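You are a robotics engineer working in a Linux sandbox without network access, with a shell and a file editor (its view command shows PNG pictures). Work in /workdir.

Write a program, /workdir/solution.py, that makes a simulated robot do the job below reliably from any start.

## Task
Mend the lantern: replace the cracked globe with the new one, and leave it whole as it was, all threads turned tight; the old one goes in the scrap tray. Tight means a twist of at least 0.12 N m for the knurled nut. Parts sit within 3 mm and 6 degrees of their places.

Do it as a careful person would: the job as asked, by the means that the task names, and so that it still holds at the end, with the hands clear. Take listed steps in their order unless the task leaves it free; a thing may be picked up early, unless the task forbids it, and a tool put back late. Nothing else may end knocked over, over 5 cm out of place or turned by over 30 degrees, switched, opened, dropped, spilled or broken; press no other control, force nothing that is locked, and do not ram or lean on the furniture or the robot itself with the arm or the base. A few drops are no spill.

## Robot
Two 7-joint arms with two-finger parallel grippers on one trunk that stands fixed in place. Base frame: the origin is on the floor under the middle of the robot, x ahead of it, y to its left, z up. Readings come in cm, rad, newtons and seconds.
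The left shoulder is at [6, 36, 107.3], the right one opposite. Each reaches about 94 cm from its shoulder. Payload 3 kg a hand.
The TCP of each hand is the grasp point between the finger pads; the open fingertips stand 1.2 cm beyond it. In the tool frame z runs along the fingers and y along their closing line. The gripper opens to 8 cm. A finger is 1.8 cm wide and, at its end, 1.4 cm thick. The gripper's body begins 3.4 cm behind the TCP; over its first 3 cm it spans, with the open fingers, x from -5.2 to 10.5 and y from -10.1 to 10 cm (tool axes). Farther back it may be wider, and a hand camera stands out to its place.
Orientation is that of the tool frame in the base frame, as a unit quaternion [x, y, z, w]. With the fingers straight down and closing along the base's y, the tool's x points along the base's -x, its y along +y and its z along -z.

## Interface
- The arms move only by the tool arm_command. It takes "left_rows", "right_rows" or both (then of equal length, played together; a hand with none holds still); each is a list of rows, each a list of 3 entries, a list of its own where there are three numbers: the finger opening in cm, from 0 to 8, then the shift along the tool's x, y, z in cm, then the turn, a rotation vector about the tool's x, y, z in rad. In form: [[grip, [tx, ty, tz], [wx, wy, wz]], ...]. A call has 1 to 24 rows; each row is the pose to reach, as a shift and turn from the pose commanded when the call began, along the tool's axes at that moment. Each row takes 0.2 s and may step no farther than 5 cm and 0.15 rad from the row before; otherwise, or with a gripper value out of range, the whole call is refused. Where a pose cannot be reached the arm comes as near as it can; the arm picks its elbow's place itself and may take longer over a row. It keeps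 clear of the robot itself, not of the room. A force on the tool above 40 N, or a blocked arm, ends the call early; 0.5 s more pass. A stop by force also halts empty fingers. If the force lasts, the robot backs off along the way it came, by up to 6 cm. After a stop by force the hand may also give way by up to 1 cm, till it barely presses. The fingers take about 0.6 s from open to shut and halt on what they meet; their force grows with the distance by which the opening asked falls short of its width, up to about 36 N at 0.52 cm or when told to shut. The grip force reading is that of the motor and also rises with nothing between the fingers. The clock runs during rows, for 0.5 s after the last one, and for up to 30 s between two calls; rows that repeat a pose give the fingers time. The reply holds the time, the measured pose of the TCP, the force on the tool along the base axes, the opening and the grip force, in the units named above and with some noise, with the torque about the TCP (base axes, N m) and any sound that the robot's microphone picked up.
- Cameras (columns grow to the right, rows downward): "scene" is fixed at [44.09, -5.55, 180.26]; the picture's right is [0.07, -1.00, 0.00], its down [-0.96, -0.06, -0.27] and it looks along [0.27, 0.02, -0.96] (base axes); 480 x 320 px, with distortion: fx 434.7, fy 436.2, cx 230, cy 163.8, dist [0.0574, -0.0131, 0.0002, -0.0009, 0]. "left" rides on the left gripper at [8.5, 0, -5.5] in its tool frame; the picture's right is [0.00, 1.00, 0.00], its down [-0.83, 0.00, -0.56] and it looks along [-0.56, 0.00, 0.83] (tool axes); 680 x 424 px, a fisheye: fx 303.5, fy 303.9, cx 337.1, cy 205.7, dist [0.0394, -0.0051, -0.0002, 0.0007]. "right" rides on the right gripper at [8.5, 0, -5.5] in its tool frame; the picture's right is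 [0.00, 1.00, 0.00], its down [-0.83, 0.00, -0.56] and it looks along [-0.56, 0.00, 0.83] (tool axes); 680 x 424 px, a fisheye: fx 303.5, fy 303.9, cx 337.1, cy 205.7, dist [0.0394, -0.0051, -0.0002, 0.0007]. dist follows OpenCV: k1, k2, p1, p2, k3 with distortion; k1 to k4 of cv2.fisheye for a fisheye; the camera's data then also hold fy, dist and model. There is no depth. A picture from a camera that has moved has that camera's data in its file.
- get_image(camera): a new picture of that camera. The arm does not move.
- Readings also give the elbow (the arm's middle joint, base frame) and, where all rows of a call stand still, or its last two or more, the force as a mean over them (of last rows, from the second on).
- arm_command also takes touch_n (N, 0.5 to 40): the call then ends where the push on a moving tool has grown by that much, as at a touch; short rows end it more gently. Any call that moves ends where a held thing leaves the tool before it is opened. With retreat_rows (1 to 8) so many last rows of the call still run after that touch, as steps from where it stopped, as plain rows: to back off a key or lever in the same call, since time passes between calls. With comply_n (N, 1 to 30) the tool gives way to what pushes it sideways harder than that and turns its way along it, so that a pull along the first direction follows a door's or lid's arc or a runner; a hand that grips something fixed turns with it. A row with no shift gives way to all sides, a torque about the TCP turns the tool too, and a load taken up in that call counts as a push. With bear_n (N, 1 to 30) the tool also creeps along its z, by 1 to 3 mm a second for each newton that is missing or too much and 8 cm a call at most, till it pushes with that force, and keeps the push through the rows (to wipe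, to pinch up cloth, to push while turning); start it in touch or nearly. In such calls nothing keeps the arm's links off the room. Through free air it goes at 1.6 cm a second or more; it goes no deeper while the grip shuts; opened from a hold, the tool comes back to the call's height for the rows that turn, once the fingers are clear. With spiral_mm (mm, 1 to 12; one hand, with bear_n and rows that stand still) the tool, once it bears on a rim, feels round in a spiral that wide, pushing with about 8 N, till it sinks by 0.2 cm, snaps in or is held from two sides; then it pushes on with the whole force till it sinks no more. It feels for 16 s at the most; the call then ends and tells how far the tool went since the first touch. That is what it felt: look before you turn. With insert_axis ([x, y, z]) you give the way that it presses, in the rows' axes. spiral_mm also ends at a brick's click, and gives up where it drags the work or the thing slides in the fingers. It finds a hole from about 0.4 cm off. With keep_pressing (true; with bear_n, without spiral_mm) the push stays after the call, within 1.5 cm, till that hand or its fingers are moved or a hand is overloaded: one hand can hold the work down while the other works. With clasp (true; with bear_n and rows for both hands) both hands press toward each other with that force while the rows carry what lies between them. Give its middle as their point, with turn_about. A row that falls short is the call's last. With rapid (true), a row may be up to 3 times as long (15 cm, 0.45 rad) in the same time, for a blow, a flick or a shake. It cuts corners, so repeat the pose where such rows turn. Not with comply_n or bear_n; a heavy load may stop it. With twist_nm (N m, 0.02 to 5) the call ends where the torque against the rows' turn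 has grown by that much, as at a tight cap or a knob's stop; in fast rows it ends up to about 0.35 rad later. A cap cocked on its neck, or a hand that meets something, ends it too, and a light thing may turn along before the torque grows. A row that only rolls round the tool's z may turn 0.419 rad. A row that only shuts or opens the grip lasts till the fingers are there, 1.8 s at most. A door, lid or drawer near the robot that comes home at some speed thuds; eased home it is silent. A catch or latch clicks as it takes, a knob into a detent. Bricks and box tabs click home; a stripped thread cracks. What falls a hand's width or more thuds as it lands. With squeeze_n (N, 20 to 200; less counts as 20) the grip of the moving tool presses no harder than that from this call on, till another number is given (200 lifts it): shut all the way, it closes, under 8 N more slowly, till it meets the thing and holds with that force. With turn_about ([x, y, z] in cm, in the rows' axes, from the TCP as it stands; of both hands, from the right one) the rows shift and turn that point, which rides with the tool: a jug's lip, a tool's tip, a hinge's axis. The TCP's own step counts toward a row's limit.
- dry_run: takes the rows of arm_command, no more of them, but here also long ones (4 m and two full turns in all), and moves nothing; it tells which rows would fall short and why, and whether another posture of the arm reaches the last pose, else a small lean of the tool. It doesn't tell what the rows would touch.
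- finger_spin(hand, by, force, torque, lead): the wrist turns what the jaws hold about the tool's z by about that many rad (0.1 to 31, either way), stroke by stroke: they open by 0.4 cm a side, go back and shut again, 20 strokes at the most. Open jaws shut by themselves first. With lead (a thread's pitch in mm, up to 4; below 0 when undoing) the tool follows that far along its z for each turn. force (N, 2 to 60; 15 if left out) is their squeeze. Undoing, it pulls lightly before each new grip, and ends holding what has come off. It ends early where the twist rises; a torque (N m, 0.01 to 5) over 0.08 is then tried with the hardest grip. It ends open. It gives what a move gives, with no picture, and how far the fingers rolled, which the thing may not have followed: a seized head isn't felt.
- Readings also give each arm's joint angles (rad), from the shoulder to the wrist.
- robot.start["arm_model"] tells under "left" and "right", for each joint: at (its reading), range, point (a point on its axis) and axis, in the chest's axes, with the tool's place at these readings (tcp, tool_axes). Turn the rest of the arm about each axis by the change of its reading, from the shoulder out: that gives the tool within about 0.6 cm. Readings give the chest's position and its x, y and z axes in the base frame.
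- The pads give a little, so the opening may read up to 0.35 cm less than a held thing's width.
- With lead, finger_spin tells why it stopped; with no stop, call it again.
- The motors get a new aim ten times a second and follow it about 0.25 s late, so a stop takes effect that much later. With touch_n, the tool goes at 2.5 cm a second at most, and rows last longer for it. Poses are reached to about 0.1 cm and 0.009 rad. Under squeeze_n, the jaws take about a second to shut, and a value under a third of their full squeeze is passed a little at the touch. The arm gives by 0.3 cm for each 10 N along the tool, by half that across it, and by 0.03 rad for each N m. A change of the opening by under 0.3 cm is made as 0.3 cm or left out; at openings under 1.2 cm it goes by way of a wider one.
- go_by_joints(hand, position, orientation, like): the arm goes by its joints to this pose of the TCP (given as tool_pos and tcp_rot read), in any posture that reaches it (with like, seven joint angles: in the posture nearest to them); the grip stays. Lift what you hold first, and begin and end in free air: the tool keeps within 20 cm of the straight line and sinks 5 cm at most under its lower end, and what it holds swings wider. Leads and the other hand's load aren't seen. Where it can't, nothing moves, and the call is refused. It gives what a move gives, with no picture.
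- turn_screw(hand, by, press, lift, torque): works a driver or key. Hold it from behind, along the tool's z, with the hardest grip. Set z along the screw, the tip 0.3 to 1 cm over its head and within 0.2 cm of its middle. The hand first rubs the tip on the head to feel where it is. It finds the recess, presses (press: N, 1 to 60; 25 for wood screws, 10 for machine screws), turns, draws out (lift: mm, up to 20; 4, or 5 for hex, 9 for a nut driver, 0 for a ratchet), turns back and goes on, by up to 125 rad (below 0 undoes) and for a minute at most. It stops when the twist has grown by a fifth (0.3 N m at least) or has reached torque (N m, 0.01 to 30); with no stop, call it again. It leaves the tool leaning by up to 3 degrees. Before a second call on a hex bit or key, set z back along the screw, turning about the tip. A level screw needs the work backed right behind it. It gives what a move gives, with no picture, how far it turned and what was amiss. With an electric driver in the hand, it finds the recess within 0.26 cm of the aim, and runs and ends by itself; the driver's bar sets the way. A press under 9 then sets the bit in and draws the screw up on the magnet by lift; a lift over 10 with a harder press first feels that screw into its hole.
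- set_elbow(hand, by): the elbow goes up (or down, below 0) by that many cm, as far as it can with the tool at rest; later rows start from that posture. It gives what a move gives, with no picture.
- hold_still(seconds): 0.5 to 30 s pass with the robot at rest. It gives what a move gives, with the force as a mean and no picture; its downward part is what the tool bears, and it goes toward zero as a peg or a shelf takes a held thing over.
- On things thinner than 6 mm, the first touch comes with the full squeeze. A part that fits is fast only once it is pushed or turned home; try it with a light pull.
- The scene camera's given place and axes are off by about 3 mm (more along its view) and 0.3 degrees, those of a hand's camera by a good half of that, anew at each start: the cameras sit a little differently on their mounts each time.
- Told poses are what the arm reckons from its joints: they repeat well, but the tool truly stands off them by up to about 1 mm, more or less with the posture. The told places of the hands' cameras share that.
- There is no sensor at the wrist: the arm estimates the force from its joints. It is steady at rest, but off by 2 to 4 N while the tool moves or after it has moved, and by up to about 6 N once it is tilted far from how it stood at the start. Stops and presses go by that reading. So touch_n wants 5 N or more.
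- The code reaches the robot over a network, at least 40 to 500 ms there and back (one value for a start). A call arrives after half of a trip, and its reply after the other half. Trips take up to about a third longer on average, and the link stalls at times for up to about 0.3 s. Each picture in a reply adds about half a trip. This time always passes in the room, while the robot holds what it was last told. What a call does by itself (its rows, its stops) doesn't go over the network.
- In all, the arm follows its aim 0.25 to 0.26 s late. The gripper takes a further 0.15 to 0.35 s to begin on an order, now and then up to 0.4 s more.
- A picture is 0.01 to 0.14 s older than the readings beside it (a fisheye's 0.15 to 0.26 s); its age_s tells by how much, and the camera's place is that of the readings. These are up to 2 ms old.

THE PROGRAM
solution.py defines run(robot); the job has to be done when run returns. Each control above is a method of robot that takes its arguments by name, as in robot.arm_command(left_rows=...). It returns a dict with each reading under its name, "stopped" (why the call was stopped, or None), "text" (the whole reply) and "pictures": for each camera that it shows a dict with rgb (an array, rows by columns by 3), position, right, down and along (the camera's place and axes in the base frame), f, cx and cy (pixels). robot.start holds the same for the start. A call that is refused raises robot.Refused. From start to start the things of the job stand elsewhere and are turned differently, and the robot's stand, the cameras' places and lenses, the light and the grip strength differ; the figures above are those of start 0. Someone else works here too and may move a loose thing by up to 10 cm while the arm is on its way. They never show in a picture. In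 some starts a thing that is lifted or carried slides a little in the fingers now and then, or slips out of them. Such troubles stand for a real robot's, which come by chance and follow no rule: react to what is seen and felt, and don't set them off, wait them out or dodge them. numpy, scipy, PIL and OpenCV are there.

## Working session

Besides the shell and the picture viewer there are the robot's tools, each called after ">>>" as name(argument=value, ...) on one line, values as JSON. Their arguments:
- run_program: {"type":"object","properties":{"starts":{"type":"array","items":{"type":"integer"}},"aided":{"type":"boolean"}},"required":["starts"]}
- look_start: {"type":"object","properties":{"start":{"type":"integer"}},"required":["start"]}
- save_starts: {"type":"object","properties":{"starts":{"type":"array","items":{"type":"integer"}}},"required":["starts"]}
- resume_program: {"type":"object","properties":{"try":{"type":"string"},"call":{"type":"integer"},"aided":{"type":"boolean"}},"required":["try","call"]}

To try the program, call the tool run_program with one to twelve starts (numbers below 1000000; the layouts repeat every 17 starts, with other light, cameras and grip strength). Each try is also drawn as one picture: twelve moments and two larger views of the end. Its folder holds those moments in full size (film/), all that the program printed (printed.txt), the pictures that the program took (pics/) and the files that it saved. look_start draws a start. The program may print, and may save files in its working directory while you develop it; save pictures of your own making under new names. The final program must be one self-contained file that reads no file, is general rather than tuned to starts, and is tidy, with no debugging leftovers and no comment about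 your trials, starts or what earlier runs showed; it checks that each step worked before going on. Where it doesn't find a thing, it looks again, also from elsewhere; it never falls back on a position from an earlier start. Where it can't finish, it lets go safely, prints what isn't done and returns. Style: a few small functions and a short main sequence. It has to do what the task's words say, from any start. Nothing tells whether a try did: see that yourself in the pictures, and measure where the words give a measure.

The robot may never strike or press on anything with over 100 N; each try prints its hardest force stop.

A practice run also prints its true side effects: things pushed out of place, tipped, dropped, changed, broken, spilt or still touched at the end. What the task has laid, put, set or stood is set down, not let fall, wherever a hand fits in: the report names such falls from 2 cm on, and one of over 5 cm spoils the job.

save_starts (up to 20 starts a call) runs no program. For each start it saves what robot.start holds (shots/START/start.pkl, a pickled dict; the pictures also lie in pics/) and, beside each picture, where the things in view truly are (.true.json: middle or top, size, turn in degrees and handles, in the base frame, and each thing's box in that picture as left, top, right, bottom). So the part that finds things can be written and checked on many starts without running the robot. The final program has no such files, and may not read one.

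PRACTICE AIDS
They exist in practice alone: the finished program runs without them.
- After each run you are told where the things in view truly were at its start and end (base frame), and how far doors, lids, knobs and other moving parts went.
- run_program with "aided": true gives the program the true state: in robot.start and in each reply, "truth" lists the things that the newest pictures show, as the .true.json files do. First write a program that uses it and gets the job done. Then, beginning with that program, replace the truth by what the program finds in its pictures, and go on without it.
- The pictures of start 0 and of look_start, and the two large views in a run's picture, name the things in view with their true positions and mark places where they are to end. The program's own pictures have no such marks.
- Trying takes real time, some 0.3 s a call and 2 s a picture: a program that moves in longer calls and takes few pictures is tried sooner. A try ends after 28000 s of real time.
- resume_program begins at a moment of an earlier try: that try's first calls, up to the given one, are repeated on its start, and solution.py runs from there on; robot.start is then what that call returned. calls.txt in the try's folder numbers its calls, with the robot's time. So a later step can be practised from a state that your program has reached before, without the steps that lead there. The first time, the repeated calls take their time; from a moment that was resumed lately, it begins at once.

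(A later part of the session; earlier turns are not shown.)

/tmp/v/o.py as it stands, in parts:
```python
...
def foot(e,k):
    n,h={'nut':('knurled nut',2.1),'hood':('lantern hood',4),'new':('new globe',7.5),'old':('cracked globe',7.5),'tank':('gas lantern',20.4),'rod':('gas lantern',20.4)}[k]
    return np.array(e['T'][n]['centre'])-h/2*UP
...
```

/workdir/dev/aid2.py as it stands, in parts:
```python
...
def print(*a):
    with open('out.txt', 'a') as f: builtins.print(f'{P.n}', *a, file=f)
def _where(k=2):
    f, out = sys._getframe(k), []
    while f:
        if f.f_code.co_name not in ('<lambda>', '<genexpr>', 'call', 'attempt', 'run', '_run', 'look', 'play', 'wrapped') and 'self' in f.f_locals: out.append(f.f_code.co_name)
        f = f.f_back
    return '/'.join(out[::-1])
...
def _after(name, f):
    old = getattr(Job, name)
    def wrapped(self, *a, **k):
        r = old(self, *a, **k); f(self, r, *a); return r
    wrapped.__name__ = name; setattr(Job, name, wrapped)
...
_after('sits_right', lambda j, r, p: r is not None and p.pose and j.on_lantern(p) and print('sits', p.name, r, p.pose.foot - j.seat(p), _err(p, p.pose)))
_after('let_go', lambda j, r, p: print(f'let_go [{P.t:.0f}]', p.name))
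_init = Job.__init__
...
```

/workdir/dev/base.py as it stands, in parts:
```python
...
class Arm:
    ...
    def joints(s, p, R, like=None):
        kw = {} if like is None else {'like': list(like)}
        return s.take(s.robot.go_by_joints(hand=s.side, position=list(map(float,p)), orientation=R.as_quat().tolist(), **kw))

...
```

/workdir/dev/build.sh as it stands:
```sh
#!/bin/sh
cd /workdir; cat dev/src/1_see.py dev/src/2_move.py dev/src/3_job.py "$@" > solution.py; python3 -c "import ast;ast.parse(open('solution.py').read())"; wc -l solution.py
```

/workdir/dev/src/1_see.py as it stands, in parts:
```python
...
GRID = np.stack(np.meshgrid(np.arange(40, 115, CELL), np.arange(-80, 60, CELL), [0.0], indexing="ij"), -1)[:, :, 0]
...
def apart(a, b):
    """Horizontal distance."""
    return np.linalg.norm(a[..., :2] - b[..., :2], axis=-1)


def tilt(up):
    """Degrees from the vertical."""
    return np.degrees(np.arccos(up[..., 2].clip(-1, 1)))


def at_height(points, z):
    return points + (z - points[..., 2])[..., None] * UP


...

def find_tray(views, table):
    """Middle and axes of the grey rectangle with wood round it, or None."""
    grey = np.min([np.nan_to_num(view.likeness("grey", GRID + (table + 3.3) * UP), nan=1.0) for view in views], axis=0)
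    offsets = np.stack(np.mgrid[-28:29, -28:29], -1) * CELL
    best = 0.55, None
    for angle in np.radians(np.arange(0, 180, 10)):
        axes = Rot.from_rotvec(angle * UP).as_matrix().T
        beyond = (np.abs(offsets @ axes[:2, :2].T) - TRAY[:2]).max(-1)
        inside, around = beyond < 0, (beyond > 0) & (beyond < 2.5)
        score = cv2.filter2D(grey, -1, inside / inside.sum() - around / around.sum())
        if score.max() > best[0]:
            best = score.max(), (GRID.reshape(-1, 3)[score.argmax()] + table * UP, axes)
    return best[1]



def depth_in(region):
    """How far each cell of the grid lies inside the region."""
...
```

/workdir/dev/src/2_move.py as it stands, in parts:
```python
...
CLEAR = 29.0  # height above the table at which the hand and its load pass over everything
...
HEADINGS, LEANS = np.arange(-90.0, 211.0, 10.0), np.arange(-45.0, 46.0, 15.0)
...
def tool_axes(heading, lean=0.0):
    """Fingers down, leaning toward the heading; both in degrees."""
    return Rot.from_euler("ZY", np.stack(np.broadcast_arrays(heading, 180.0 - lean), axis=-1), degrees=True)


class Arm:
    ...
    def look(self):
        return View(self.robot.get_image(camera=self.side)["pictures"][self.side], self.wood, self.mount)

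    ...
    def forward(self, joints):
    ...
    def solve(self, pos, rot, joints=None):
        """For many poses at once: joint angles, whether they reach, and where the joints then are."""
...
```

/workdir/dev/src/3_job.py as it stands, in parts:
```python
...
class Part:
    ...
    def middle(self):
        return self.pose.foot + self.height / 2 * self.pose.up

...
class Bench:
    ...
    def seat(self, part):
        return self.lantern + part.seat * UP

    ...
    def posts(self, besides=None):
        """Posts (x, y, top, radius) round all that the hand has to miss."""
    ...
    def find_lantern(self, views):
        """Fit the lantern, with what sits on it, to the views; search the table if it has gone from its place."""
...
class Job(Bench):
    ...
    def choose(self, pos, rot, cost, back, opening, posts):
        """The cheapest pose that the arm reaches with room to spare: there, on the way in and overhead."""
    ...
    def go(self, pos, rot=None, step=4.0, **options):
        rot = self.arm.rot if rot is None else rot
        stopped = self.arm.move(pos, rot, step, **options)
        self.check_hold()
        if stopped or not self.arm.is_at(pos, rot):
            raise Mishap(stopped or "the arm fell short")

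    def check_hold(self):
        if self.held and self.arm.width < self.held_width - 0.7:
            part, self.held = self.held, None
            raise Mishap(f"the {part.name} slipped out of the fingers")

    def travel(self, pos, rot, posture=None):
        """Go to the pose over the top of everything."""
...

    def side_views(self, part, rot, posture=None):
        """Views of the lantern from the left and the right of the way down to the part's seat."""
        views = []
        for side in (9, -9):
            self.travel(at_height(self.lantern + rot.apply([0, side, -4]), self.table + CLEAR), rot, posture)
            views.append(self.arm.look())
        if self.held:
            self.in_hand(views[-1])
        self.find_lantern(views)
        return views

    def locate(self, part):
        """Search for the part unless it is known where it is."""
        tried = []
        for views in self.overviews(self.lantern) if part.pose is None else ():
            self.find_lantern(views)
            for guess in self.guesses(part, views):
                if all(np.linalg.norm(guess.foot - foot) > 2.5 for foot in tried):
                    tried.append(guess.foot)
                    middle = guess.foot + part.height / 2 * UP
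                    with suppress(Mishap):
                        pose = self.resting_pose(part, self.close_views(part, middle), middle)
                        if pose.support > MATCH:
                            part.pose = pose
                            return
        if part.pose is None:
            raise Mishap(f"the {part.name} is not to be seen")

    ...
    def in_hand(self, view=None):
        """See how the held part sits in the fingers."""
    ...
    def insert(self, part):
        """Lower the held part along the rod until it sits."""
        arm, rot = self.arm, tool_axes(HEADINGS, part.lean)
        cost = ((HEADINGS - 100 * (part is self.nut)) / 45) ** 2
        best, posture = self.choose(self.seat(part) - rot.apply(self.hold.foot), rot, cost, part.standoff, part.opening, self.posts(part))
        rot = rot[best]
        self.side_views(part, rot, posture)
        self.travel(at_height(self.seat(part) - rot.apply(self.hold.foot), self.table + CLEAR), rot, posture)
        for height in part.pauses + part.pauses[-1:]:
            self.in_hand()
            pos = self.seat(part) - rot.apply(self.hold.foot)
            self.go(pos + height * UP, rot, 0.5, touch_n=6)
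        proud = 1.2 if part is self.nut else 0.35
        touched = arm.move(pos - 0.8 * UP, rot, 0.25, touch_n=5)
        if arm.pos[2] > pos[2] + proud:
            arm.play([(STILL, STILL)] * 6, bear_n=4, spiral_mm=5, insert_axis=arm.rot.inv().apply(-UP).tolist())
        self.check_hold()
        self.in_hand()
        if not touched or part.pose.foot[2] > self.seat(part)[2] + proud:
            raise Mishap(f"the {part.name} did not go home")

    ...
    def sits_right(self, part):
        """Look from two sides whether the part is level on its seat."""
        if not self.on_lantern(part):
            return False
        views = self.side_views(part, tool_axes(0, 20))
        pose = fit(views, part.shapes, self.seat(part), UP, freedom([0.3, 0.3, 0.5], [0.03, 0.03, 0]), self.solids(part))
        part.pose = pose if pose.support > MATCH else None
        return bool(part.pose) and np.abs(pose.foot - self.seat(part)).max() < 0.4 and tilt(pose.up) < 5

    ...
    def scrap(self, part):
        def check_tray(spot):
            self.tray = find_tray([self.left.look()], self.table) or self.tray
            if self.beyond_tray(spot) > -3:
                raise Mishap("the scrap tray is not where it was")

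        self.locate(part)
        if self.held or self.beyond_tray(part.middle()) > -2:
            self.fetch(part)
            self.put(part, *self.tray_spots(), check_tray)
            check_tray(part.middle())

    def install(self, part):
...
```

View /tmp/v/m.png

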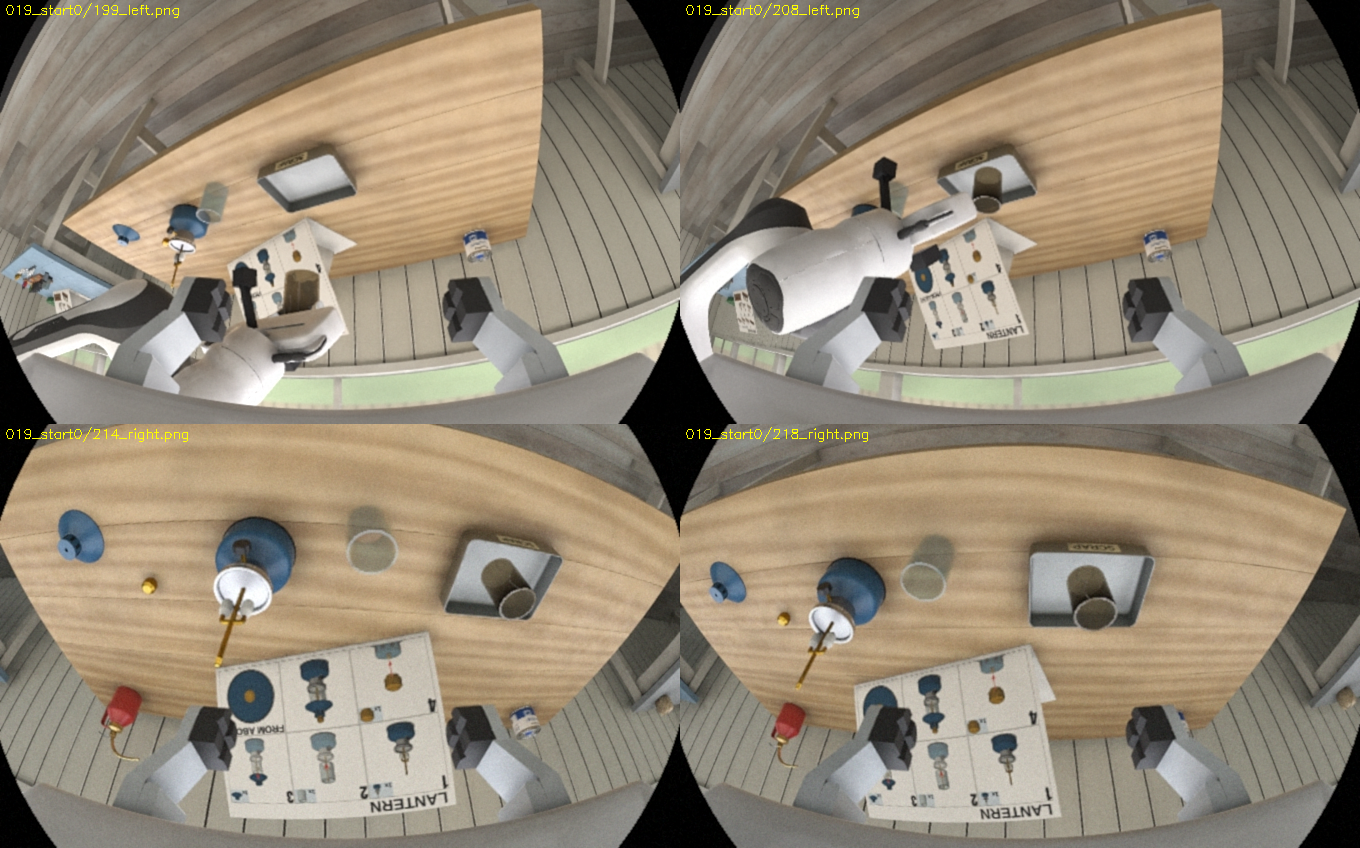

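```bash
cd /workdir && python3 - <<'E'
p='dev/src/1_see.py'
s=open(p).read()
s=s.replace('''def find_tray(views, table):
    """Middle and axes of the grey rectangle with wood round it, or None."""''','''def find_tray(views, table, allowed=True):
    """Middle and axes of the grey rectangle with wood round it, or None."""''')
s=s.replace("score = cv2.filter2D(grey, -1, inside / inside.sum() - around / around.sum())","score = cv2.filter2D(grey, -1, inside / inside.sum() - around / around.sum()) * allowed")
s=s.replace("    return best[1]\n\n\n\ndef","    return best[1]\n\n\ndef")
open(p,'w').write(s)
p='dev/src/3_job.py'
s=open(p).read()
old=s[s.index("    def side_views("):s.index("    def locate(")]
new='''    def side_views(self, lean):
        """Views of the lantern from the left and the right of the way down to it."""
        views, rot = [], tool_axes(HEADINGS, lean)
        for side in (9, -9):
            pos = at_height(self.lantern + rot.apply([0, side, -4]), self.table + CLEAR)
            best, posture = self.choose(pos, rot, (HEADINGS / 45) ** 2, 0, self.arm.opening, self.posts())
            self.travel(pos[best], rot[best], posture)
            views.append(self.arm.look())
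        if self.held:
            self.in_hand(views[-1])
        self.find_lantern(views)
        return views

'''
s=s.replace(old,new)
s=s.replace('''        arm, rot = self.arm, tool_axes(HEADINGS, part.lean)
        cost = ((HEADINGS - 100 * (part is self.nut)) / 45) ** 2
''','''        self.side_views(part.lean)
        arm, rot = self.arm, tool_axes(HEADINGS, part.lean)
        cost = ((HEADINGS - 100 * (part is self.nut)) / 45) ** 2
''')
s=s.replace("        self.side_views(part, rot, posture)\n","")
s=s.replace("views = self.side_views(part, tool_axes(0, 20))","views = self.side_views(20)")
s=s.replace("proud = 1.2 if part is self.nut else 0.35","proud = 1.2 if part is self.nut else 0.45")
s=s.replace('''        self.check_hold()
        self.in_hand()
        if not touched or part.pose.foot[2] > self.seat(part)[2] + proud:''','''        self.check_hold()
        if not touched or arm.pos[2] > pos[2] + proud:''')
s=s.replace("np.abs(pose.foot - self.seat(part)).max() < 0.4","np.abs(pose.foot - self.seat(part)).max() < 0.5")
s=s.replace('''            self.tray = find_tray([self.left.look()], self.table) or self.tray
''','''            self.tray = find_tray([self.left.look()], self.table, apart(GRID, self.tray[0]) < 11) or self.tray
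''')
s=s.replace("            check_tray(part.middle())\n","")
open(p,'w').write(s)
p='dev/aid2.py'
s=open(p).read()
s=s.replace("_after('let_go',","""_after('insert', lambda j, r, p: print('inserted', p.name, j.arm.pos - (j.seat(p) - j.arm.rot.apply(j.hold.foot))))
def _elbow(j, r, pos, rot, posture=None):
    want = j.arm.solve(pos[None], rot, None if posture is None else posture[None])[2][0, 3]
    d = np.linalg.norm(j.arm.forward(j.arm.joints[None])[2][0, 3] - want)
    if d > 10: print('elbow off', _where(3), round(d), j.arm.joints)
_after('travel', _elbow)
_after('let_go',""")
open(p,'w').write(s)
E
dev/build.sh dev/aid2.py; ls /tmp/v/*.py; cat /tmp/v/t5.py | head -40; cat dev/data.py
```

```text
961 solution.py
/tmp/v/c.py
/tmp/v/crop.py
/tmp/v/g1.py
/tmp/v/g2.py
/tmp/v/g3.py
/tmp/v/o.py
/tmp/v/p.py
/tmp/v/prof.py
/tmp/v/t1.py
/tmp/v/t2.py
/tmp/v/t3.py
/tmp/v/t4.py
/tmp/v/t5.py
/tmp/v/top.py
exec(open('/tmp/v/t1.py').read().split("if __name__")[0])
cal=pickle.load(open('/tmp/v/cal.pkl','rb'))
for run in RUNS:
    W,E,C,L=setup(run); z=cal[run][0][2]
    mk=lambda e:View(picture(e['file']),W['right'],cal[run][1])
    O=[mk(e) for e in E if 'overview' in e['tag']][:2]
    top,bare,big=map_table([mk(e) for e in C]+O,z)
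    G=tfoot(E[2],'new globe',7.5); s=run[4:]
    for tint,prof,name in (('glass',GLOBE,'new globe'),('soot',GLOBE,None),('brass',NUT,None),('blue',HOOD,None)):
        cs=candidates(O,[(tint,prof)],z,(depth_in(top)>2)&(depth_in(~big)>2),count=4)
        fs=[fit(x[2],[(tint,prof)],x[1],UP,freedom([1,1,.05]),reach=1.0) for x in cs]
        s+=' |%s '%tint+' '.join('(%.0f %.2f %.2f)'%(apart(a.foot,G),x[0],a.support) for a,x in zip(fs,cs))
    t=find_tray(O,z)
    print(s,(t[0]-L-[0,36,0])[:2])
for run,ns in (('012_start0',(208,210,212,218,231,233,235,238,242,256)),('012_start6',(238,240,242)),('012_start4',None),('012_start9',None),('012_start1',None)):
    W,E,C,L=setup(run); o=[]
    for e in E:
        if (e['n'] in ns if ns else e['tag'].startswith('nut:') and 'overview' not in e['tag']) and e['T']['knurled nut']['tilt'] in(0,180):
            v=View(picture(e['file']),W['right'],cal[run][1]); c=v.colours(tfoot(e,'knurled nut',-2.1)[None]+(cal[run][0][2]-74)*UP)[0]
            o.append('%d:%.1f/%.1f'%(e['T']['knurled nut']['tilt'],c[0],c[1]))
    print(run,*o)
import json,glob,os,cv2,numpy as np
def entries(run):
    pics=sorted((p for p in glob.glob(f'/workdir/runs/{run}/pics/*.png') if not os.path.basename(p).startswith('000')),key=lambda p:int(os.path.basename(p).split('_')[0]))
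    L=[json.loads(l) for l in open(f'/workdir/runs/{run}/log.jsonl')]
    assert len(L)==len(pics),(run,len(L),len(pics))
    for d,p in zip(L,pics): d['file']=p; d['run']=run; assert d['cam'] in p
    return L
def picture(f):
    d=json.load(open(f.replace('.png','.json'))); d['rgb']=cv2.imread(f)[:,:,::-1].copy(); return d
```

>>> run_program(starts=[0,6,12,3,4,5,7,9], aided=true)

```text
start 0: the program ran to its end; ended at 700 s after 290 calls; force stops 0; side effects: none; picture: runs/020_start0/film.png
truly, at the start (base frame, cm): new globe middle [68.1, -4.5, 77.7], turned -153.0 degrees; lantern hood middle [73.0, -19.0, 91.6], turned -90.0 degrees; knurled nut middle [73.0, -19.0, 94.7], turned -90.0 degrees; cracked globe middle [73.0, -19.0, 86.6], turned -90.0 degrees; scrap tray top [73.0, 17.0, 74.4], turned -90.0 degrees; scrap tray middle [73.0, 17.0, 75.7], turned -90.0 degrees; gas lantern valve knob middle [68.4, -19.0, 81.2], turned to 0.0 degrees (shut 0.0, open 180.0)
truly, at the end (base frame, cm): new globe middle [73.2, -19.1, 86.6], turned -161.0 degrees; lantern hood middle [73.3, -19.2, 91.6], turned -135.0 degrees; knurled nut middle [73.3, -19.1, 94.7], turned -98.0 degrees; cracked globe middle [73.0, 17.1, 78.1], turned -47.0 degrees; scrap tray top [73.0, 17.0, 74.4], turned -90.0 degrees; gas lantern valve knob middle [68.7, -19.2, 81.2], turned to 0.0 degrees (shut 0.0, open 180.0); gas lantern middle [73.3, -19.1, 84.2], turned -88.0 degrees
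truly, parts that move: gas lantern valve knob turns from 0 (shut) to 180 (open) degrees: 0 at the start, 0 to 0 on the way, 0 at the end

start 6: the program ran to its end; ended at 723 s after 289 calls; force stops 0; side effects: none; picture: runs/020_start6/film.png
truly, at the start (base frame, cm): new globe middle [69.5, 2.5, 77.7], turned 23.0 degrees; lantern hood middle [78.0, -14.0, 91.6], turned -90.0 degrees; knurled nut middle [78.0, -14.0, 94.7], turned -90.0 degrees; cracked globe middle [78.0, -14.0, 86.6], turned -90.0 degrees; scrap tray top [78.0, 22.0, 74.4], turned -90.0 degrees; scrap tray middle [78.0, 22.0, 75.7], turned -90.0 degrees
truly, at the end (base frame, cm): new globe middle [78.1, -13.8, 86.6], turned 15.0 degrees; lantern hood middle [78.0, -13.8, 91.6], turned -108.0 degrees; knurled nut middle [78.0, -13.8, 94.7], turned -89.0 degrees; cracked globe middle [76.2, 19.0, 78.1], turned -61.0 degrees; scrap tray top [78.0, 22.0, 74.4], turned -90.0 degrees; gas lantern valve knob middle [73.4, -13.9, 81.2], turned to 0.0 degrees (shut 0.0, open 180.0); gas lantern middle [78.0, -13.8, 84.2], turned -88.0 degrees
truly, parts that move: gas lantern valve knob turns from 0 (shut) to 180 (open) degrees: 0 at the start, 0 to 0 on the way, 0 at the end

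start 12: the program ran to its end; ended at 660 s after 287 calls; force stops 0; side effects: none; picture: runs/020_start12/film.png
truly, at the start (base frame, cm): new globe middle [88.7, -13.3, 77.7], turned -105.0 degrees; lantern hood middle [78.0, -24.0, 91.6], turned -90.0 degrees; knurled nut middle [78.0, -24.0, 94.7], turned -90.0 degrees; cracked globe middle [78.0, -24.0, 86.6], turned -90.0 degrees; scrap tray top [78.0, 12.0, 74.4], turned -90.0 degrees; gas lantern valve knob middle [73.4, -24.0, 81.2], turned to 0.0 degrees (shut 0.0, open 180.0)
truly, at the end (base frame, cm): new globe middle [78.1, -23.4, 86.6], turned -101.0 degrees; lantern hood middle [78.0, -23.5, 91.6], turned 31.0 degrees; knurled nut middle [78.1, -23.4, 94.7], turned -104.0 degrees; cracked globe middle [78.1, 12.0, 78.1], turned -51.0 degrees; scrap tray top [78.0, 12.0, 74.4], turned -90.0 degrees; gas lantern valve knob middle [73.5, -22.9, 81.2], turned to 0.0 degrees (shut 0.0, open 180.0); gas lantern middle [78.1, -23.4, 84.2], turned -97.0 degrees
truly, parts that move: gas lantern valve knob turns from 0 (shut) to 180 (open) degrees: 0 at the start, 0 to 0 on the way, 0 at the end

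start 3: the program ran to its end; ended at 749 s after 288 calls; force stops 0; side effects: none; picture: runs/020_start3/film.png
truly, at the start (base frame, cm): new globe middle [72.0, -7.7, 77.7], turned -69.0 degrees; lantern hood middle [73.0, -19.0, 91.6], turned -90.0 degrees; knurled nut middle [73.0, -19.0, 94.7], turned -90.0 degrees; cracked globe middle [73.0, -19.0, 86.6], turned -90.0 degrees; scrap tray top [73.0, 17.0, 74.4], turned -90.0 degrees; gas lantern valve knob middle [68.4, -19.0, 81.2], turned to 0.0 degrees (shut 0.0, open 180.0)
truly, at the end (base frame, cm): new globe middle [73.2, -18.8, 86.6], turned -51.0 degrees; lantern hood middle [73.1, -18.8, 91.6], turned -99.0 degrees; knurled nut middle [73.2, -18.8, 94.7], turned -107.0 degrees; cracked globe middle [73.1, 17.0, 78.1], turned -49.0 degrees; scrap tray top [73.0, 17.0, 74.4], turned -90.0 degrees; gas lantern valve knob middle [68.7, -18.6, 81.2], turned to 0.0 degrees (shut 0.0, open 180.0); gas lantern middle [73.2, -18.8, 84.2], turned -92.0 degrees
truly, parts that move: gas lantern valve knob turns from 0 (shut) to 180 (open) degrees: 0 at the start, 0 to 0 on the way, 0 at the end

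start 4: the program ran to its end; ended at 640 s after 290 calls; force stops 0; side effects: none; picture: runs/020_start4/film.png
truly, at the start (base frame, cm): new globe middle [67.1, 1.0, 77.7], turned 166.0 degrees; lantern hood middle [73.0, -19.0, 91.6], turned -90.0 degrees; knurled nut middle [73.0, -19.0, 94.7], turned -90.0 degrees; cracked globe middle [73.0, -19.0, 86.6], turned -90.0 degrees; scrap tray top [73.0, 17.0, 74.4], turned -90.0 degrees; scrap tray middle [73.0, 17.0, 75.7], turned -90.0 degrees; gas lantern valve knob middle [68.4, -19.0, 81.2], turned to 0.0 degrees (shut 0.0, open 180.0)
truly, at the end (base frame, cm): new globe middle [73.1, -18.8, 86.6], turned 152.0 degrees; lantern hood middle [73.1, -18.7, 91.6], turned -159.0 degrees; knurled nut middle [73.1, -18.8, 94.7], turned -110.0 degrees; cracked globe middle [73.2, 17.0, 78.1], turned -50.0 degrees; scrap tray top [73.0, 17.0, 74.4], turned -90.0 degrees; gas lantern valve knob middle [68.5, -18.6, 81.2], turned to 0.0 degrees (shut 0.0, open 180.0); gas lantern middle [73.1, -18.8, 84.2], turned -93.0 degrees
truly, parts that move: gas lantern valve knob turns from 0 (shut) to 180 (open) degrees: 0 at the start, 0 to 0 on the way, 0 at the end

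start 5: the program ran to its end; ended at 620 s after 289 calls; force stops 0; side effects: none; picture: runs/020_start5/film.png
truly, at the start (base frame, cm): new globe middle [62.0, -2.6, 77.7], turned -100.0 degrees; lantern hood middle [73.0, -19.0, 91.6], turned -90.0 degrees; knurled nut middle [73.0, -19.0, 94.7], turned -90.0 degrees; cracked globe middle [73.0, -19.0, 86.6], turned -90.0 degrees; scrap tray top [73.0, 17.0, 74.4], turned -90.0 degrees; gas lantern valve knob middle [68.4, -19.0, 81.2], turned to 0.0 degrees (shut 0.0, open 180.0)
truly, at the end (base frame, cm): new globe middle [73.1, -19.2, 86.6], turned -111.0 degrees; lantern hood middle [73.1, -19.1, 91.6], turned 153.0 degrees; knurled nut middle [73.2, -19.1, 94.7], turned -92.0 degrees; cracked globe middle [73.1, 16.9, 78.1], turned -47.0 degrees; scrap tray top [73.0, 17.0, 74.4], turned -90.0 degrees; gas lantern valve knob middle [68.6, -19.5, 81.2], turned to 0.0 degrees (shut 0.0, open 180.0); gas lantern middle [73.2, -19.1, 84.2], turned -86.0 degrees
truly, parts that move: gas lantern valve knob turns from 0 (shut) to 180 (open) degrees: 0 at the start, 0 to 0 on the way, 0 at the end

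start 7: the program ran to its end; ended at 644 s after 306 calls; force stops 0; side effects: lantern globe is still touched; picture: runs/020_start7/film.png
truly, at the start (base frame, cm): new globe middle [77.8, 5.0, 77.7], turned 20.0 degrees; lantern hood middle [73.0, -9.0, 91.6], turned -90.0 degrees; knurled nut middle [73.0, -9.0, 94.7], turned -90.0 degrees; cracked globe middle [73.0, -9.0, 86.6], turned -90.0 degrees; scrap tray top [73.0, 27.0, 74.4], turned -90.0 degrees; gas lantern valve knob middle [68.4, -9.0, 81.2], turned to 0.0 degrees (shut 0.0, open 180.0); scrap tray middle [73.0, 27.0, 75.7], turned -90.0 degrees
truly, at the end (base frame, cm): new globe middle [54.0, -23.3, 106.1], turned -59.0 degrees; lantern hood middle [76.0, -43.9, 76.0], turned 165.0 degrees; knurled nut middle [72.9, -29.0, 75.0], turned 164.0 degrees; cracked globe middle [71.2, 24.6, 78.1], turned -60.0 degrees; scrap tray top [73.0, 27.0, 74.4], turned -90.0 degrees; gas lantern valve knob middle [68.6, -9.0, 81.2], turned to 0.0 degrees (shut 0.0, open 180.0); gas lantern middle [73.2, -8.8, 84.2], turned -88.0 degrees
truly, parts that move: gas lantern valve knob turns from 0 (shut) to 180 (open) degrees: 0 at the start, 0 to 0 on the way, 0 at the end

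start 9: the program ran to its end; ended at 848 s after 335 calls; force stops 0; side effects: none; picture: runs/020_start9/film.png
truly, at the start (base frame, cm): new globe middle [78.0, -3.0, 77.7], turned 129.0 degrees; lantern hood middle [73.0, -19.0, 91.6], turned -90.0 degrees; knurled nut middle [73.0, -19.0, 94.7], turned -90.0 degrees; cracked globe middle [73.0, -19.0, 86.6], turned -90.0 degrees; scrap tray top [73.0, 17.0, 74.4], turned -90.0 degrees; gas lantern valve knob middle [68.4, -19.0, 81.2], turned to 0.0 degrees (shut 0.0, open 180.0)
truly, at the end (base frame, cm): new globe middle [73.3, -18.9, 86.6], turned 134.0 degrees; lantern hood middle [73.3, -18.9, 91.6], turned -84.0 degrees; knurled nut middle [73.3, -19.0, 94.7], turned -99.0 degrees; cracked globe middle [73.2, 17.0, 78.1], turned -47.0 degrees; scrap tray top [73.0, 17.0, 74.4], turned -90.0 degrees; gas lantern valve knob middle [68.7, -18.7, 81.2], turned to 0.0 degrees (shut 0.0, open 180.0); gas lantern middle [73.3, -19.0, 84.2], turned -93.0 degrees
truly, parts that move: gas lantern valve knob turns from 0 (shut) to 180 (open) degrees: 0 at the start, 0 to 0 on the way, 0 at the end
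```

```bash
cat > /workdir/dev/sum.sh <<'E'
#!/bin/bash
# sum.sh NNN
cd /workdir/runs
for d in $(ls -d $1_start* | sort -t t -k3 -n); do echo "== $d"; grep -E '^[0-9]+ (sits|inserted|[a-z_<>]+:|SPIRAL|SOUND|Not|The|by joints|elbow|CRASH|END)|STOP' $d/out.txt | grep -v 'twist at the wrist' | sed -e 's/ \[[-0-9. ]*\] tilt/ tilt/' -e 's/ true tilt.*//' -e "s/{'.*//" | cut -c1-${2:-150} | head -${3:-30}; done
E
chmod +x /workdir/dev/sum.sh; /workdir/dev/sum.sh 020
```

```text
== 020_start0
200 inserted new globe [0.02 0.03 0.24]
207 sits new globe True [ 0.06 -0.06  0.28] tilt 0.2 sup 0.44 err [ 0.03 -0.08  0.17]
230 inserted hood [0.06 0.09 0.07]
237 sits hood True [ 0.02  0.05 -0.01] tilt 0.6 sup 0.89 err [ 0.04 -0.03 -0.17]
261 inserted nut [ 0.02 -0.08  0.75]
276 sits nut True [-0.   -0.01  0.19] tilt 0.2 sup 0.73 err [-0.07 -0.08 -0.02]
290 The lantern is mended.
290 END 700.0 cpu 17 
== 020_start3
198 inserted new globe [ 0.   -0.01  0.1 ]
205 sits new globe True [ 0.03 -0.01  0.2 ] tilt 0.2 sup 0.47 err [-0.05  0.05  0.18]
228 inserted hood [-0.01 -0.02  0.01]
235 sits hood True [-0.06  0.   -0.02] tilt 0.6 sup 0.95 err [ 0.    0.05 -0.09]
259 inserted nut [ 0.05 -0.09  0.78]
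274 sits nut True [-0.01  0.    0.13] tilt 0.3 sup 0.77 err [-0.03  0.02  0.01]
288 The lantern is mended.
288 END 748.5 cpu 16 
== 020_start4
200 inserted new globe [0.02 0.03 0.14]
207 sits new globe True [ 0.1  -0.04  0.18] tilt 0.1 sup 0.44 err [ 0.04 -0.03  0.13]
230 STOP install/insert stopped in row 6 (right hand): it sank and bears again, or is held from two sides; the commanded pose is now the measured one
230 SPIRAL [ 73.21 -19.09  96.63] [73.12, -19.08, 93.27]
230 inserted hood [-0.12 -0.    0.09]
237 sits hood True [-0.01  0.04  0.03] tilt 0.3 sup 0.88 err [-0.06 -0.09 -0.08]
261 inserted nut [ 0.01 -0.1   0.76]
276 sits nut True [-0.08 -0.01  0.04] tilt 0.3 sup 0.81 err [ 0.05 -0.07 -0.12]
290 The lantern is mended.
290 END 639.5 cpu 16 
== 020_start5
199 inserted new globe [ 0.01 -0.01  0.3 ]
206 sits new globe True [0.07 0.01 0.29] tilt 0.3 sup 0.42 err [0.03 0.07 0.05]
229 inserted hood [0.02 0.05 0.13]
236 sits hood True [-0.03  0.05  0.09] tilt 0.5 sup 0.82 err [-0.03 -0.02 -0.19]
260 inserted nut [0.02 0.11 0.81]
275 sits nut True [-0.04  0.01  0.22] tilt 0.3 sup 0.73 err [-0.04 -0.01 -0.11]
289 The lantern is mended.
289 END 619.6 cpu 17 
== 020_start6
175 elbow off install/fetch/take/grasp 12 [ 0.75  0.48 -0.05  1.96 -1.33  0.58  2.  ]
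199 inserted new globe [0.01 0.05 0.1 ]
206 sits new globe True [ 0.01 -0.05  0.21] tilt 0.2 sup 0.40 err [-0.12 -0.07  0.2 ]
229 SPIRAL [ 78.02 -13.84  95.06] [78.13, -13.74, 93.3]
229 inserted hood [0.12 0.16 0.06]
236 sits hood True [-0.08  0.07  0.01] tilt 0.5 sup 0.92 err [-0.06  0.03 -0.04]
260 inserted nut [ 0.04 -0.02  0.65]
275 sits nut True [-0.06 -0.01  0.15] tilt 0.2 sup 0.76 err [-0.11  0.08  0.04]
289 The lantern is mended.
289 END 723.3 cpu 16 
== 020_start7
196 install: the new globe is not to be seen in the fingers
204 install: stopped in row 3 (right hand): the force on the tool changed by as much as was asked; the commanded pose now lies on the row's line, as f
214 install: the new globe is not to be seen in the fingers
218 STOP install/insert/side_views/travel/move stopped in row 4 (right hand): the held thing left the tool; the commanded pose is now the measured one
218 SOUND install/insert/side_views/travel/move ['heard: thud']
218 install: the new globe slipped out of the fingers
283 install: it found no way there; nothing moved
285 install: it found no way there; nothing moved
287 park: it found no way there; nothing moved
289 park: it found no way there; nothing moved
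291 park: it found no way there; nothing moved
293 park: it found no way there; nothing moved
295 park: it found no way there; nothing moved
297 park: it found no way there; nothing moved
298 Not done: put the new globe in; put the hood back; screw the nut on; tighten the nut
298 END 644.0 cpu 31 
== 020_start9
174 elbow off install/fetch/take/grasp 14 [ 0.33  0.65  0.33  1.72 -1.4   0.8   1.96]
177 install: the new globe is not where it was
222 inserted new globe [0.02 0.03 0.1 ]
229 sits new globe True [ 0.1  -0.09  0.29] tilt 0.3 sup 0.41 err [-0.14  0.02  0.25]
251 inserted hood [0.01 0.04 0.13]
258 sits hood True [-0.01  0.03  0.03] tilt 0.2 sup 0.87 err [-0.08  0.06 -0.05]
282 inserted nut [ 0.03 -0.06  0.73]
297 sits nut True [-0.1   0.01  0.19] tilt 0.3 sup 0.71 err [-0.13  0.09  0.06]
308 tighten: the nut is still loose
335 The lantern is mended.
335 END 848.0 cpu 20 
== 020_start12
198 inserted new globe [-0.05  0.03  0.12]
205 sits new globe True [ 0.09 -0.03  0.29] tilt 0.4 sup 0.42 err [-0.09 -0.01  0.24]
227 inserted hood [-0.03 -0.07  0.1 ]
234 sits hood True [-0.07 -0.    0.03] tilt 0.2 sup 0.85 err [ 0.   -0.04 -0.07]
258 inserted nut [-0.04 -0.09  0.73]
273 sits nut True [-0.07 -0.02 -0.01] tilt 0.3 sup 0.82 err [ 0.03 -0.02 -0.17]
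287 The lantern is mended.
287 END 660.2 cpu 16 
```

```bash
cd /workdir/runs; awk '$1>=168 && $1<=288' 020_start7/out.txt | cut -c1-230; echo; awk '$1>=283' 020_start9/out.txt | grep -v -E 'track|choose|lantern ' | cut -c1-200
```

```text
170 let_go [338] cracked globe
171 track cracked globe [71.15 24.56 78.12] tilt 0.0 sup 0.55 err [-0.05 -0.04  0.02] true tilt 0
171 choose grasp [77.71  5.07 80.54] (-30, 45) [ 0.8   0.86 -0.27  1.08 -0.63  0.99  1.47]
175 track new globe [77.98  4.95 77.77] tilt 0.0 sup 0.54 err [ 0.18 -0.05  0.07] true tilt 0
177 track new globe [77.94  4.94 77.75] tilt 0.0 sup 0.64 err [ 0.14 -0.06  0.05] true tilt 0
179 track new globe [77.77  4.95 77.77] tilt 0.0 sup 0.72 err [-0.03 -0.05  0.07] true tilt 0
184 in_hand take new globe [ 77.73   4.83 100.27] tilt 0.6 sup 0.44 err [ 0.03 -0.07  1.57] true tilt 0 [ 4.38 -0.    4.74]
184 choose side_views [ 70.23   0.05 102.95] (0, 45) [ 0.43  0.41  0.1   1.8  -1.11  0.44  1.42]
186 choose side_views [ 68.71 -17.32 102.95] (-10, 45) [ 0.57  0.2  -0.33  2.12 -1.16  0.27  1.51]
188 in_hand side_views new globe [ 68.94 -17.46 100.43] tilt 0.2 sup 0.39 err [ 0.04 -0.06  1.63] true tilt 0 [ 4.25 -0.07  4.68]
188 lantern [73.15 -9.08 73.94] err [-0.05  0.02]
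188 choose insert [72.89 -8.91 89.15] (-20, 45) [ 0.99  0.46 -0.63  1.84 -0.71  0.46  1.41]
190 in_hand insert new globe [ 73.16  -9.05 100.51] tilt 0.3 sup 0.41 err [ 0.06 -0.15  1.81] true tilt 0 [4.16 0.   4.52]
192 in_hand insert new globe [73.13 -9.06 99.34] tilt 0.3 sup 0.43 err [ 0.03 -0.06  2.04] true tilt 0 [ 4.01 -0.09  4.39]
194 in_hand insert new globe [73.25 -9.06 93.2 ] tilt 0.4 sup 0.37 err [ 0.05 -0.06  2.2 ] true tilt 0 [ 3.9  -0.04  4.35]
196 install: the new globe is not to be seen in the fingers
196 choose side_views [ 70.33  -0.08 102.95] (0, 45) [ 0.43  0.41  0.09  1.8  -1.1   0.43  1.42]
199 choose side_views [ 68.81 -17.45 102.95] (-10, 45) [ 0.58  0.2  -0.33  2.11 -1.16  0.27  1.5 ]
201 in_hand side_views new globe [ 69.   -17.59 100.76] tilt 0.3 sup 0.40 err [-0.   -0.09  2.56] true tilt 0 [ 4.05 -0.07  4.38]
201 lantern [73.07 -9.1  73.94] err [-0.13  0.  ]
201 choose insert [72.87 -8.95 88.8 ] (-20, 45) [ 1.    0.46 -0.64  1.85 -0.7   0.45  1.41]
203 in_hand insert new globe [ 72.96  -9.15 100.64] tilt 1.3 sup 0.45 err [-0.04 -0.05  2.54] true tilt 1 [ 4.1  -0.06  4.38]
204 install: stopped in row 3 (right hand): the force on the tool changed by as much as was asked; the commanded pose now lies on the row's line, as far along as the tool got
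204 choose side_views [ 70.24  -0.1  102.95] (0, 45) [ 0.43  0.41  0.09  1.81 -1.11  0.43  1.42]
206 choose side_views [ 68.72 -17.47 102.95] (-10, 45) [ 0.58  0.2  -0.33  2.12 -1.16  0.27  1.51]
208 in_hand side_views new globe [ 68.78 -17.53 100.59] tilt 0.4 sup 0.40 err [ 0.08 -0.03  2.49] true tilt 1 [ 4.15 -0.06  4.43]
208 lantern [73.07 -8.81 73.94] err [-0.13 -0.01]
208 choose insert [72.9  -8.69 88.9 ] (-20, 45) [ 0.99  0.46 -0.63  1.84 -0.71  0.46  1.41]
210 in_hand insert new globe [ 73.08  -8.76 100.69] tilt 0.9 sup 0.45 err [-0.02 -0.06  2.49] true tilt 0 [ 4.12 -0.09  4.43]
212 in_hand insert new globe [73.16 -8.74 99.06] tilt 0.3 sup 0.41 err [ 0.06 -0.04  2.46] true tilt 0 [ 4.09 -0.05  4.46]
214 install: the new globe is not to be seen in the fingers
214 choose side_views [ 70.24   0.19 102.95] (0, 45) [ 0.43  0.41  0.1   1.8  -1.11  0.44  1.42]
217 choose side_views [ 68.72 -17.19 102.95] (-10, 45) [ 0.57  0.2  -0.32  2.11 -1.16  0.28  1.51]
218 STOP install/insert/side_views/travel/move stopped in row 4 (right hand): the held thing left the tool; the commanded pose is now the measured one
218 SOUND install/insert/side_views/travel/move ['heard: thud']
218 install: the new globe slipped out of the fingers
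220 let_go [415] new globe
224 lantern [73.16 -8.84 73.94] err [-0.04 -0.04]
224 guesses new globe 2 [([71.9, -38.8, 73.9], 0.23)]
224 choose close_views [ 68.31 -38.79  91.21] (0, 15) [-0.03  0.15 -0.02  2.07  0.02  0.66 -0.06]
227 choose close_views [ 72.57 -42.35  91.21] (100, 15) [-0.22  0.46  0.08  1.53  0.23  1.24 -1.98]
231 choose close_views [ 71.94 -35.16  91.21] (-90, 15) [ 0.19  0.39 -0.13  1.66 -0.24  1.13  1.74]
236 resting new globe [ 71.94 -38.79  77.69] -> [ 72.04 -38.62  76.72] tilt 90.0 sup 0.12 err [ -3.46 -14.42  -0.18] true tilt 90 [-0.62  0.78  0.  ]
239 lantern [73.15 -8.84 73.94] err [-0.05 -0.04]
239 guesses new globe 3 [([73.6, -21.4, 73.9], 0.21)]
239 choose close_views [ 69.98 -21.38  91.21] (0, 15) [ 0.13  0.25  0.11  1.93 -0.13  0.71  0.32]
242 choose close_views [ 74.24 -24.94  91.21] (100, 15) [-0.07  0.5   0.2   1.5   0.18  1.18 -1.7 ]
246 choose close_views [ 73.61 -21.38  91.69] (-150, 0) [ 0.12  0.48  0.12  1.5  -0.06  1.16 -3.42]
250 resting new globe [ 73.61 -21.38  77.69] -> [ 74.34 -22.37  76.75] tilt 90.0 sup 0.12 err [-1.16  1.83 -0.15] true tilt 90 [-1.    0.05  0.  ]
254 lantern [73.13 -8.83 73.94] err [-0.07 -0.03]
254 guesses new globe 4 [([73.6, -21.4, 73.9], 0.21), ([74.8, -24.7, 74.0], 0.21)]
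254 choose close_views [ 71.2  -24.73  91.23] (0, 15) [ 0.11  0.26  0.07  1.91 -0.1   0.71  0.24]
257 choose close_views [ 75.45 -28.3   91.23] (100, 15) [-0.09  0.53  0.18  1.44  0.18  1.21 -1.75]
261 choose close_views [ 74.82 -24.73  91.71] (-90, 0) [ 0.1   0.5   0.08  1.47 -0.04  1.17  1.76]
266 resting new globe [ 74.82 -24.73  77.71] -> [ 75.49 -24.25  76.89] tilt 90.0 sup 0.66 err [-0.01 -0.05 -0.01] true tilt 90 [-0.65 -0.76  0.  ]
266 choose grasp [ 73.68 -26.33  77.11] (-140, -45) [-1.07  0.76  1.22  2.06 -0.66  0.21 -3.4 ]
271 track new globe [ 75.58 -24.2   76.9 ] tilt 90.0 sup 0.75 err [ 0.08  0.   -0.  ] true tilt 90
273 track new globe [ 75.58 -24.2   76.9 ] tilt 90.0 sup 0.86 err [ 0.08 -0.    0.  ] true tilt 90
275 track new globe [ 75.56 -24.2   76.91] tilt 90.0 sup 0.76 err [ 0.06 -0.    0.01] true tilt 90
280 in_hand take new globe [ 75.79 -24.26 103.  ] tilt 89.8 sup 0.70 err [-0.01 -0.06  0.2 ] true tilt 90 [ 4.71 -0.66  4.67]
280 choose put [64.15  4.64 80.9 ] (-10, 45) [ 1.22  0.42 -0.61  1.87 -0.77  0.51  1.49]
283 install: it found no way there; nothing moved
283 choose put [64.15  4.64 80.9 ] (-10, 45) [ 1.22  0.42 -0.61  1.87 -0.77  0.51  1.49]
285 install: it found no way there; nothing moved
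285 choose put [64.15  4.64 80.9 ] (-10, 45) [ 1.22  0.42 -0.61  1.87 -0.77  0.51  1.49]
287 park: it found no way there; nothing moved
287 choose put [64.15  4.64 80.9 ] (-10, 45) [ 1.22  0.42 -0.61  1.87 -0.77  0.51  1.49]

288 free False 3.08 rel -0.01 [-0.04  0.06  0.03] L [73.2, -19.0, 84.2] -88.0 0 N [73.2, -19.0, 95.3] 178.0 0
289 spin 15.882 [73.21, -18.96, 95.73] L [73.2, -19.0, 84.2] -88.0 0 N [73.2, -19.0, 95.0] 349.0 0
290 spin 15.882 [73.21, -19.09, 95.55] L [73.2, -19.1, 84.2] -88.0 0 N [73.2, -19.1, 94.7] 158.0 0
291 STOP install/screw_down/spin_until the twist at the wrist rose to the torque asked for
291 spin 2.496 [73.22, -19.12, 95.47] L [73.2, -19.1, 84.2] -88.0 0 N [73.2, -19.1, 94.7] 6.0 0
293 let_go [753] nut
297 sits nut True [-0.1   0.01  0.19] [ 73.07 -19.01  94.76] tilt 0.3 sup 0.71 err [-0.13  0.09  0.06] true tilt 0
307 pressed 1.1 L [73.2, -19.1, 84.2] -88.0 0 N [73.2, -19.1, 94.7] 353.0 0
308 spin 0.209 [73.43, -19.22, 95.1] L [73.3, -19.0, 84.2] -93.0 0 N [73.3, -19.0, 94.7] 353.0 0
308 tighten: the nut is still loose
310 let_go [789] nut
314 guesses nut 2 [([73.3, -19.0, 93.7], 0.57), ([73.2, -19.0, 94.0], 0.57)]
321 resting nut [ 73.29 -19.01  94.74] -> [ 73.28 -18.95  94.66] tilt 0.7 sup 0.83 err [-0.02  0.05 -0.04] true tilt 0 [-0.01 -0.    1.  ]
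331 pressed 1.1 L [73.3, -19.0, 84.2] -93.0 0 N [73.3, -19.0, 94.7] 353.0 0
332 STOP tighten/spin_until the twist at the wrist rose to the torque asked for
332 spin 0.017 [73.41, -19.15, 94.86] L [73.3, -19.0, 84.2] -93.0 0 N [73.3, -19.0, 94.7] 354.0 0
334 let_go [845] nut
```

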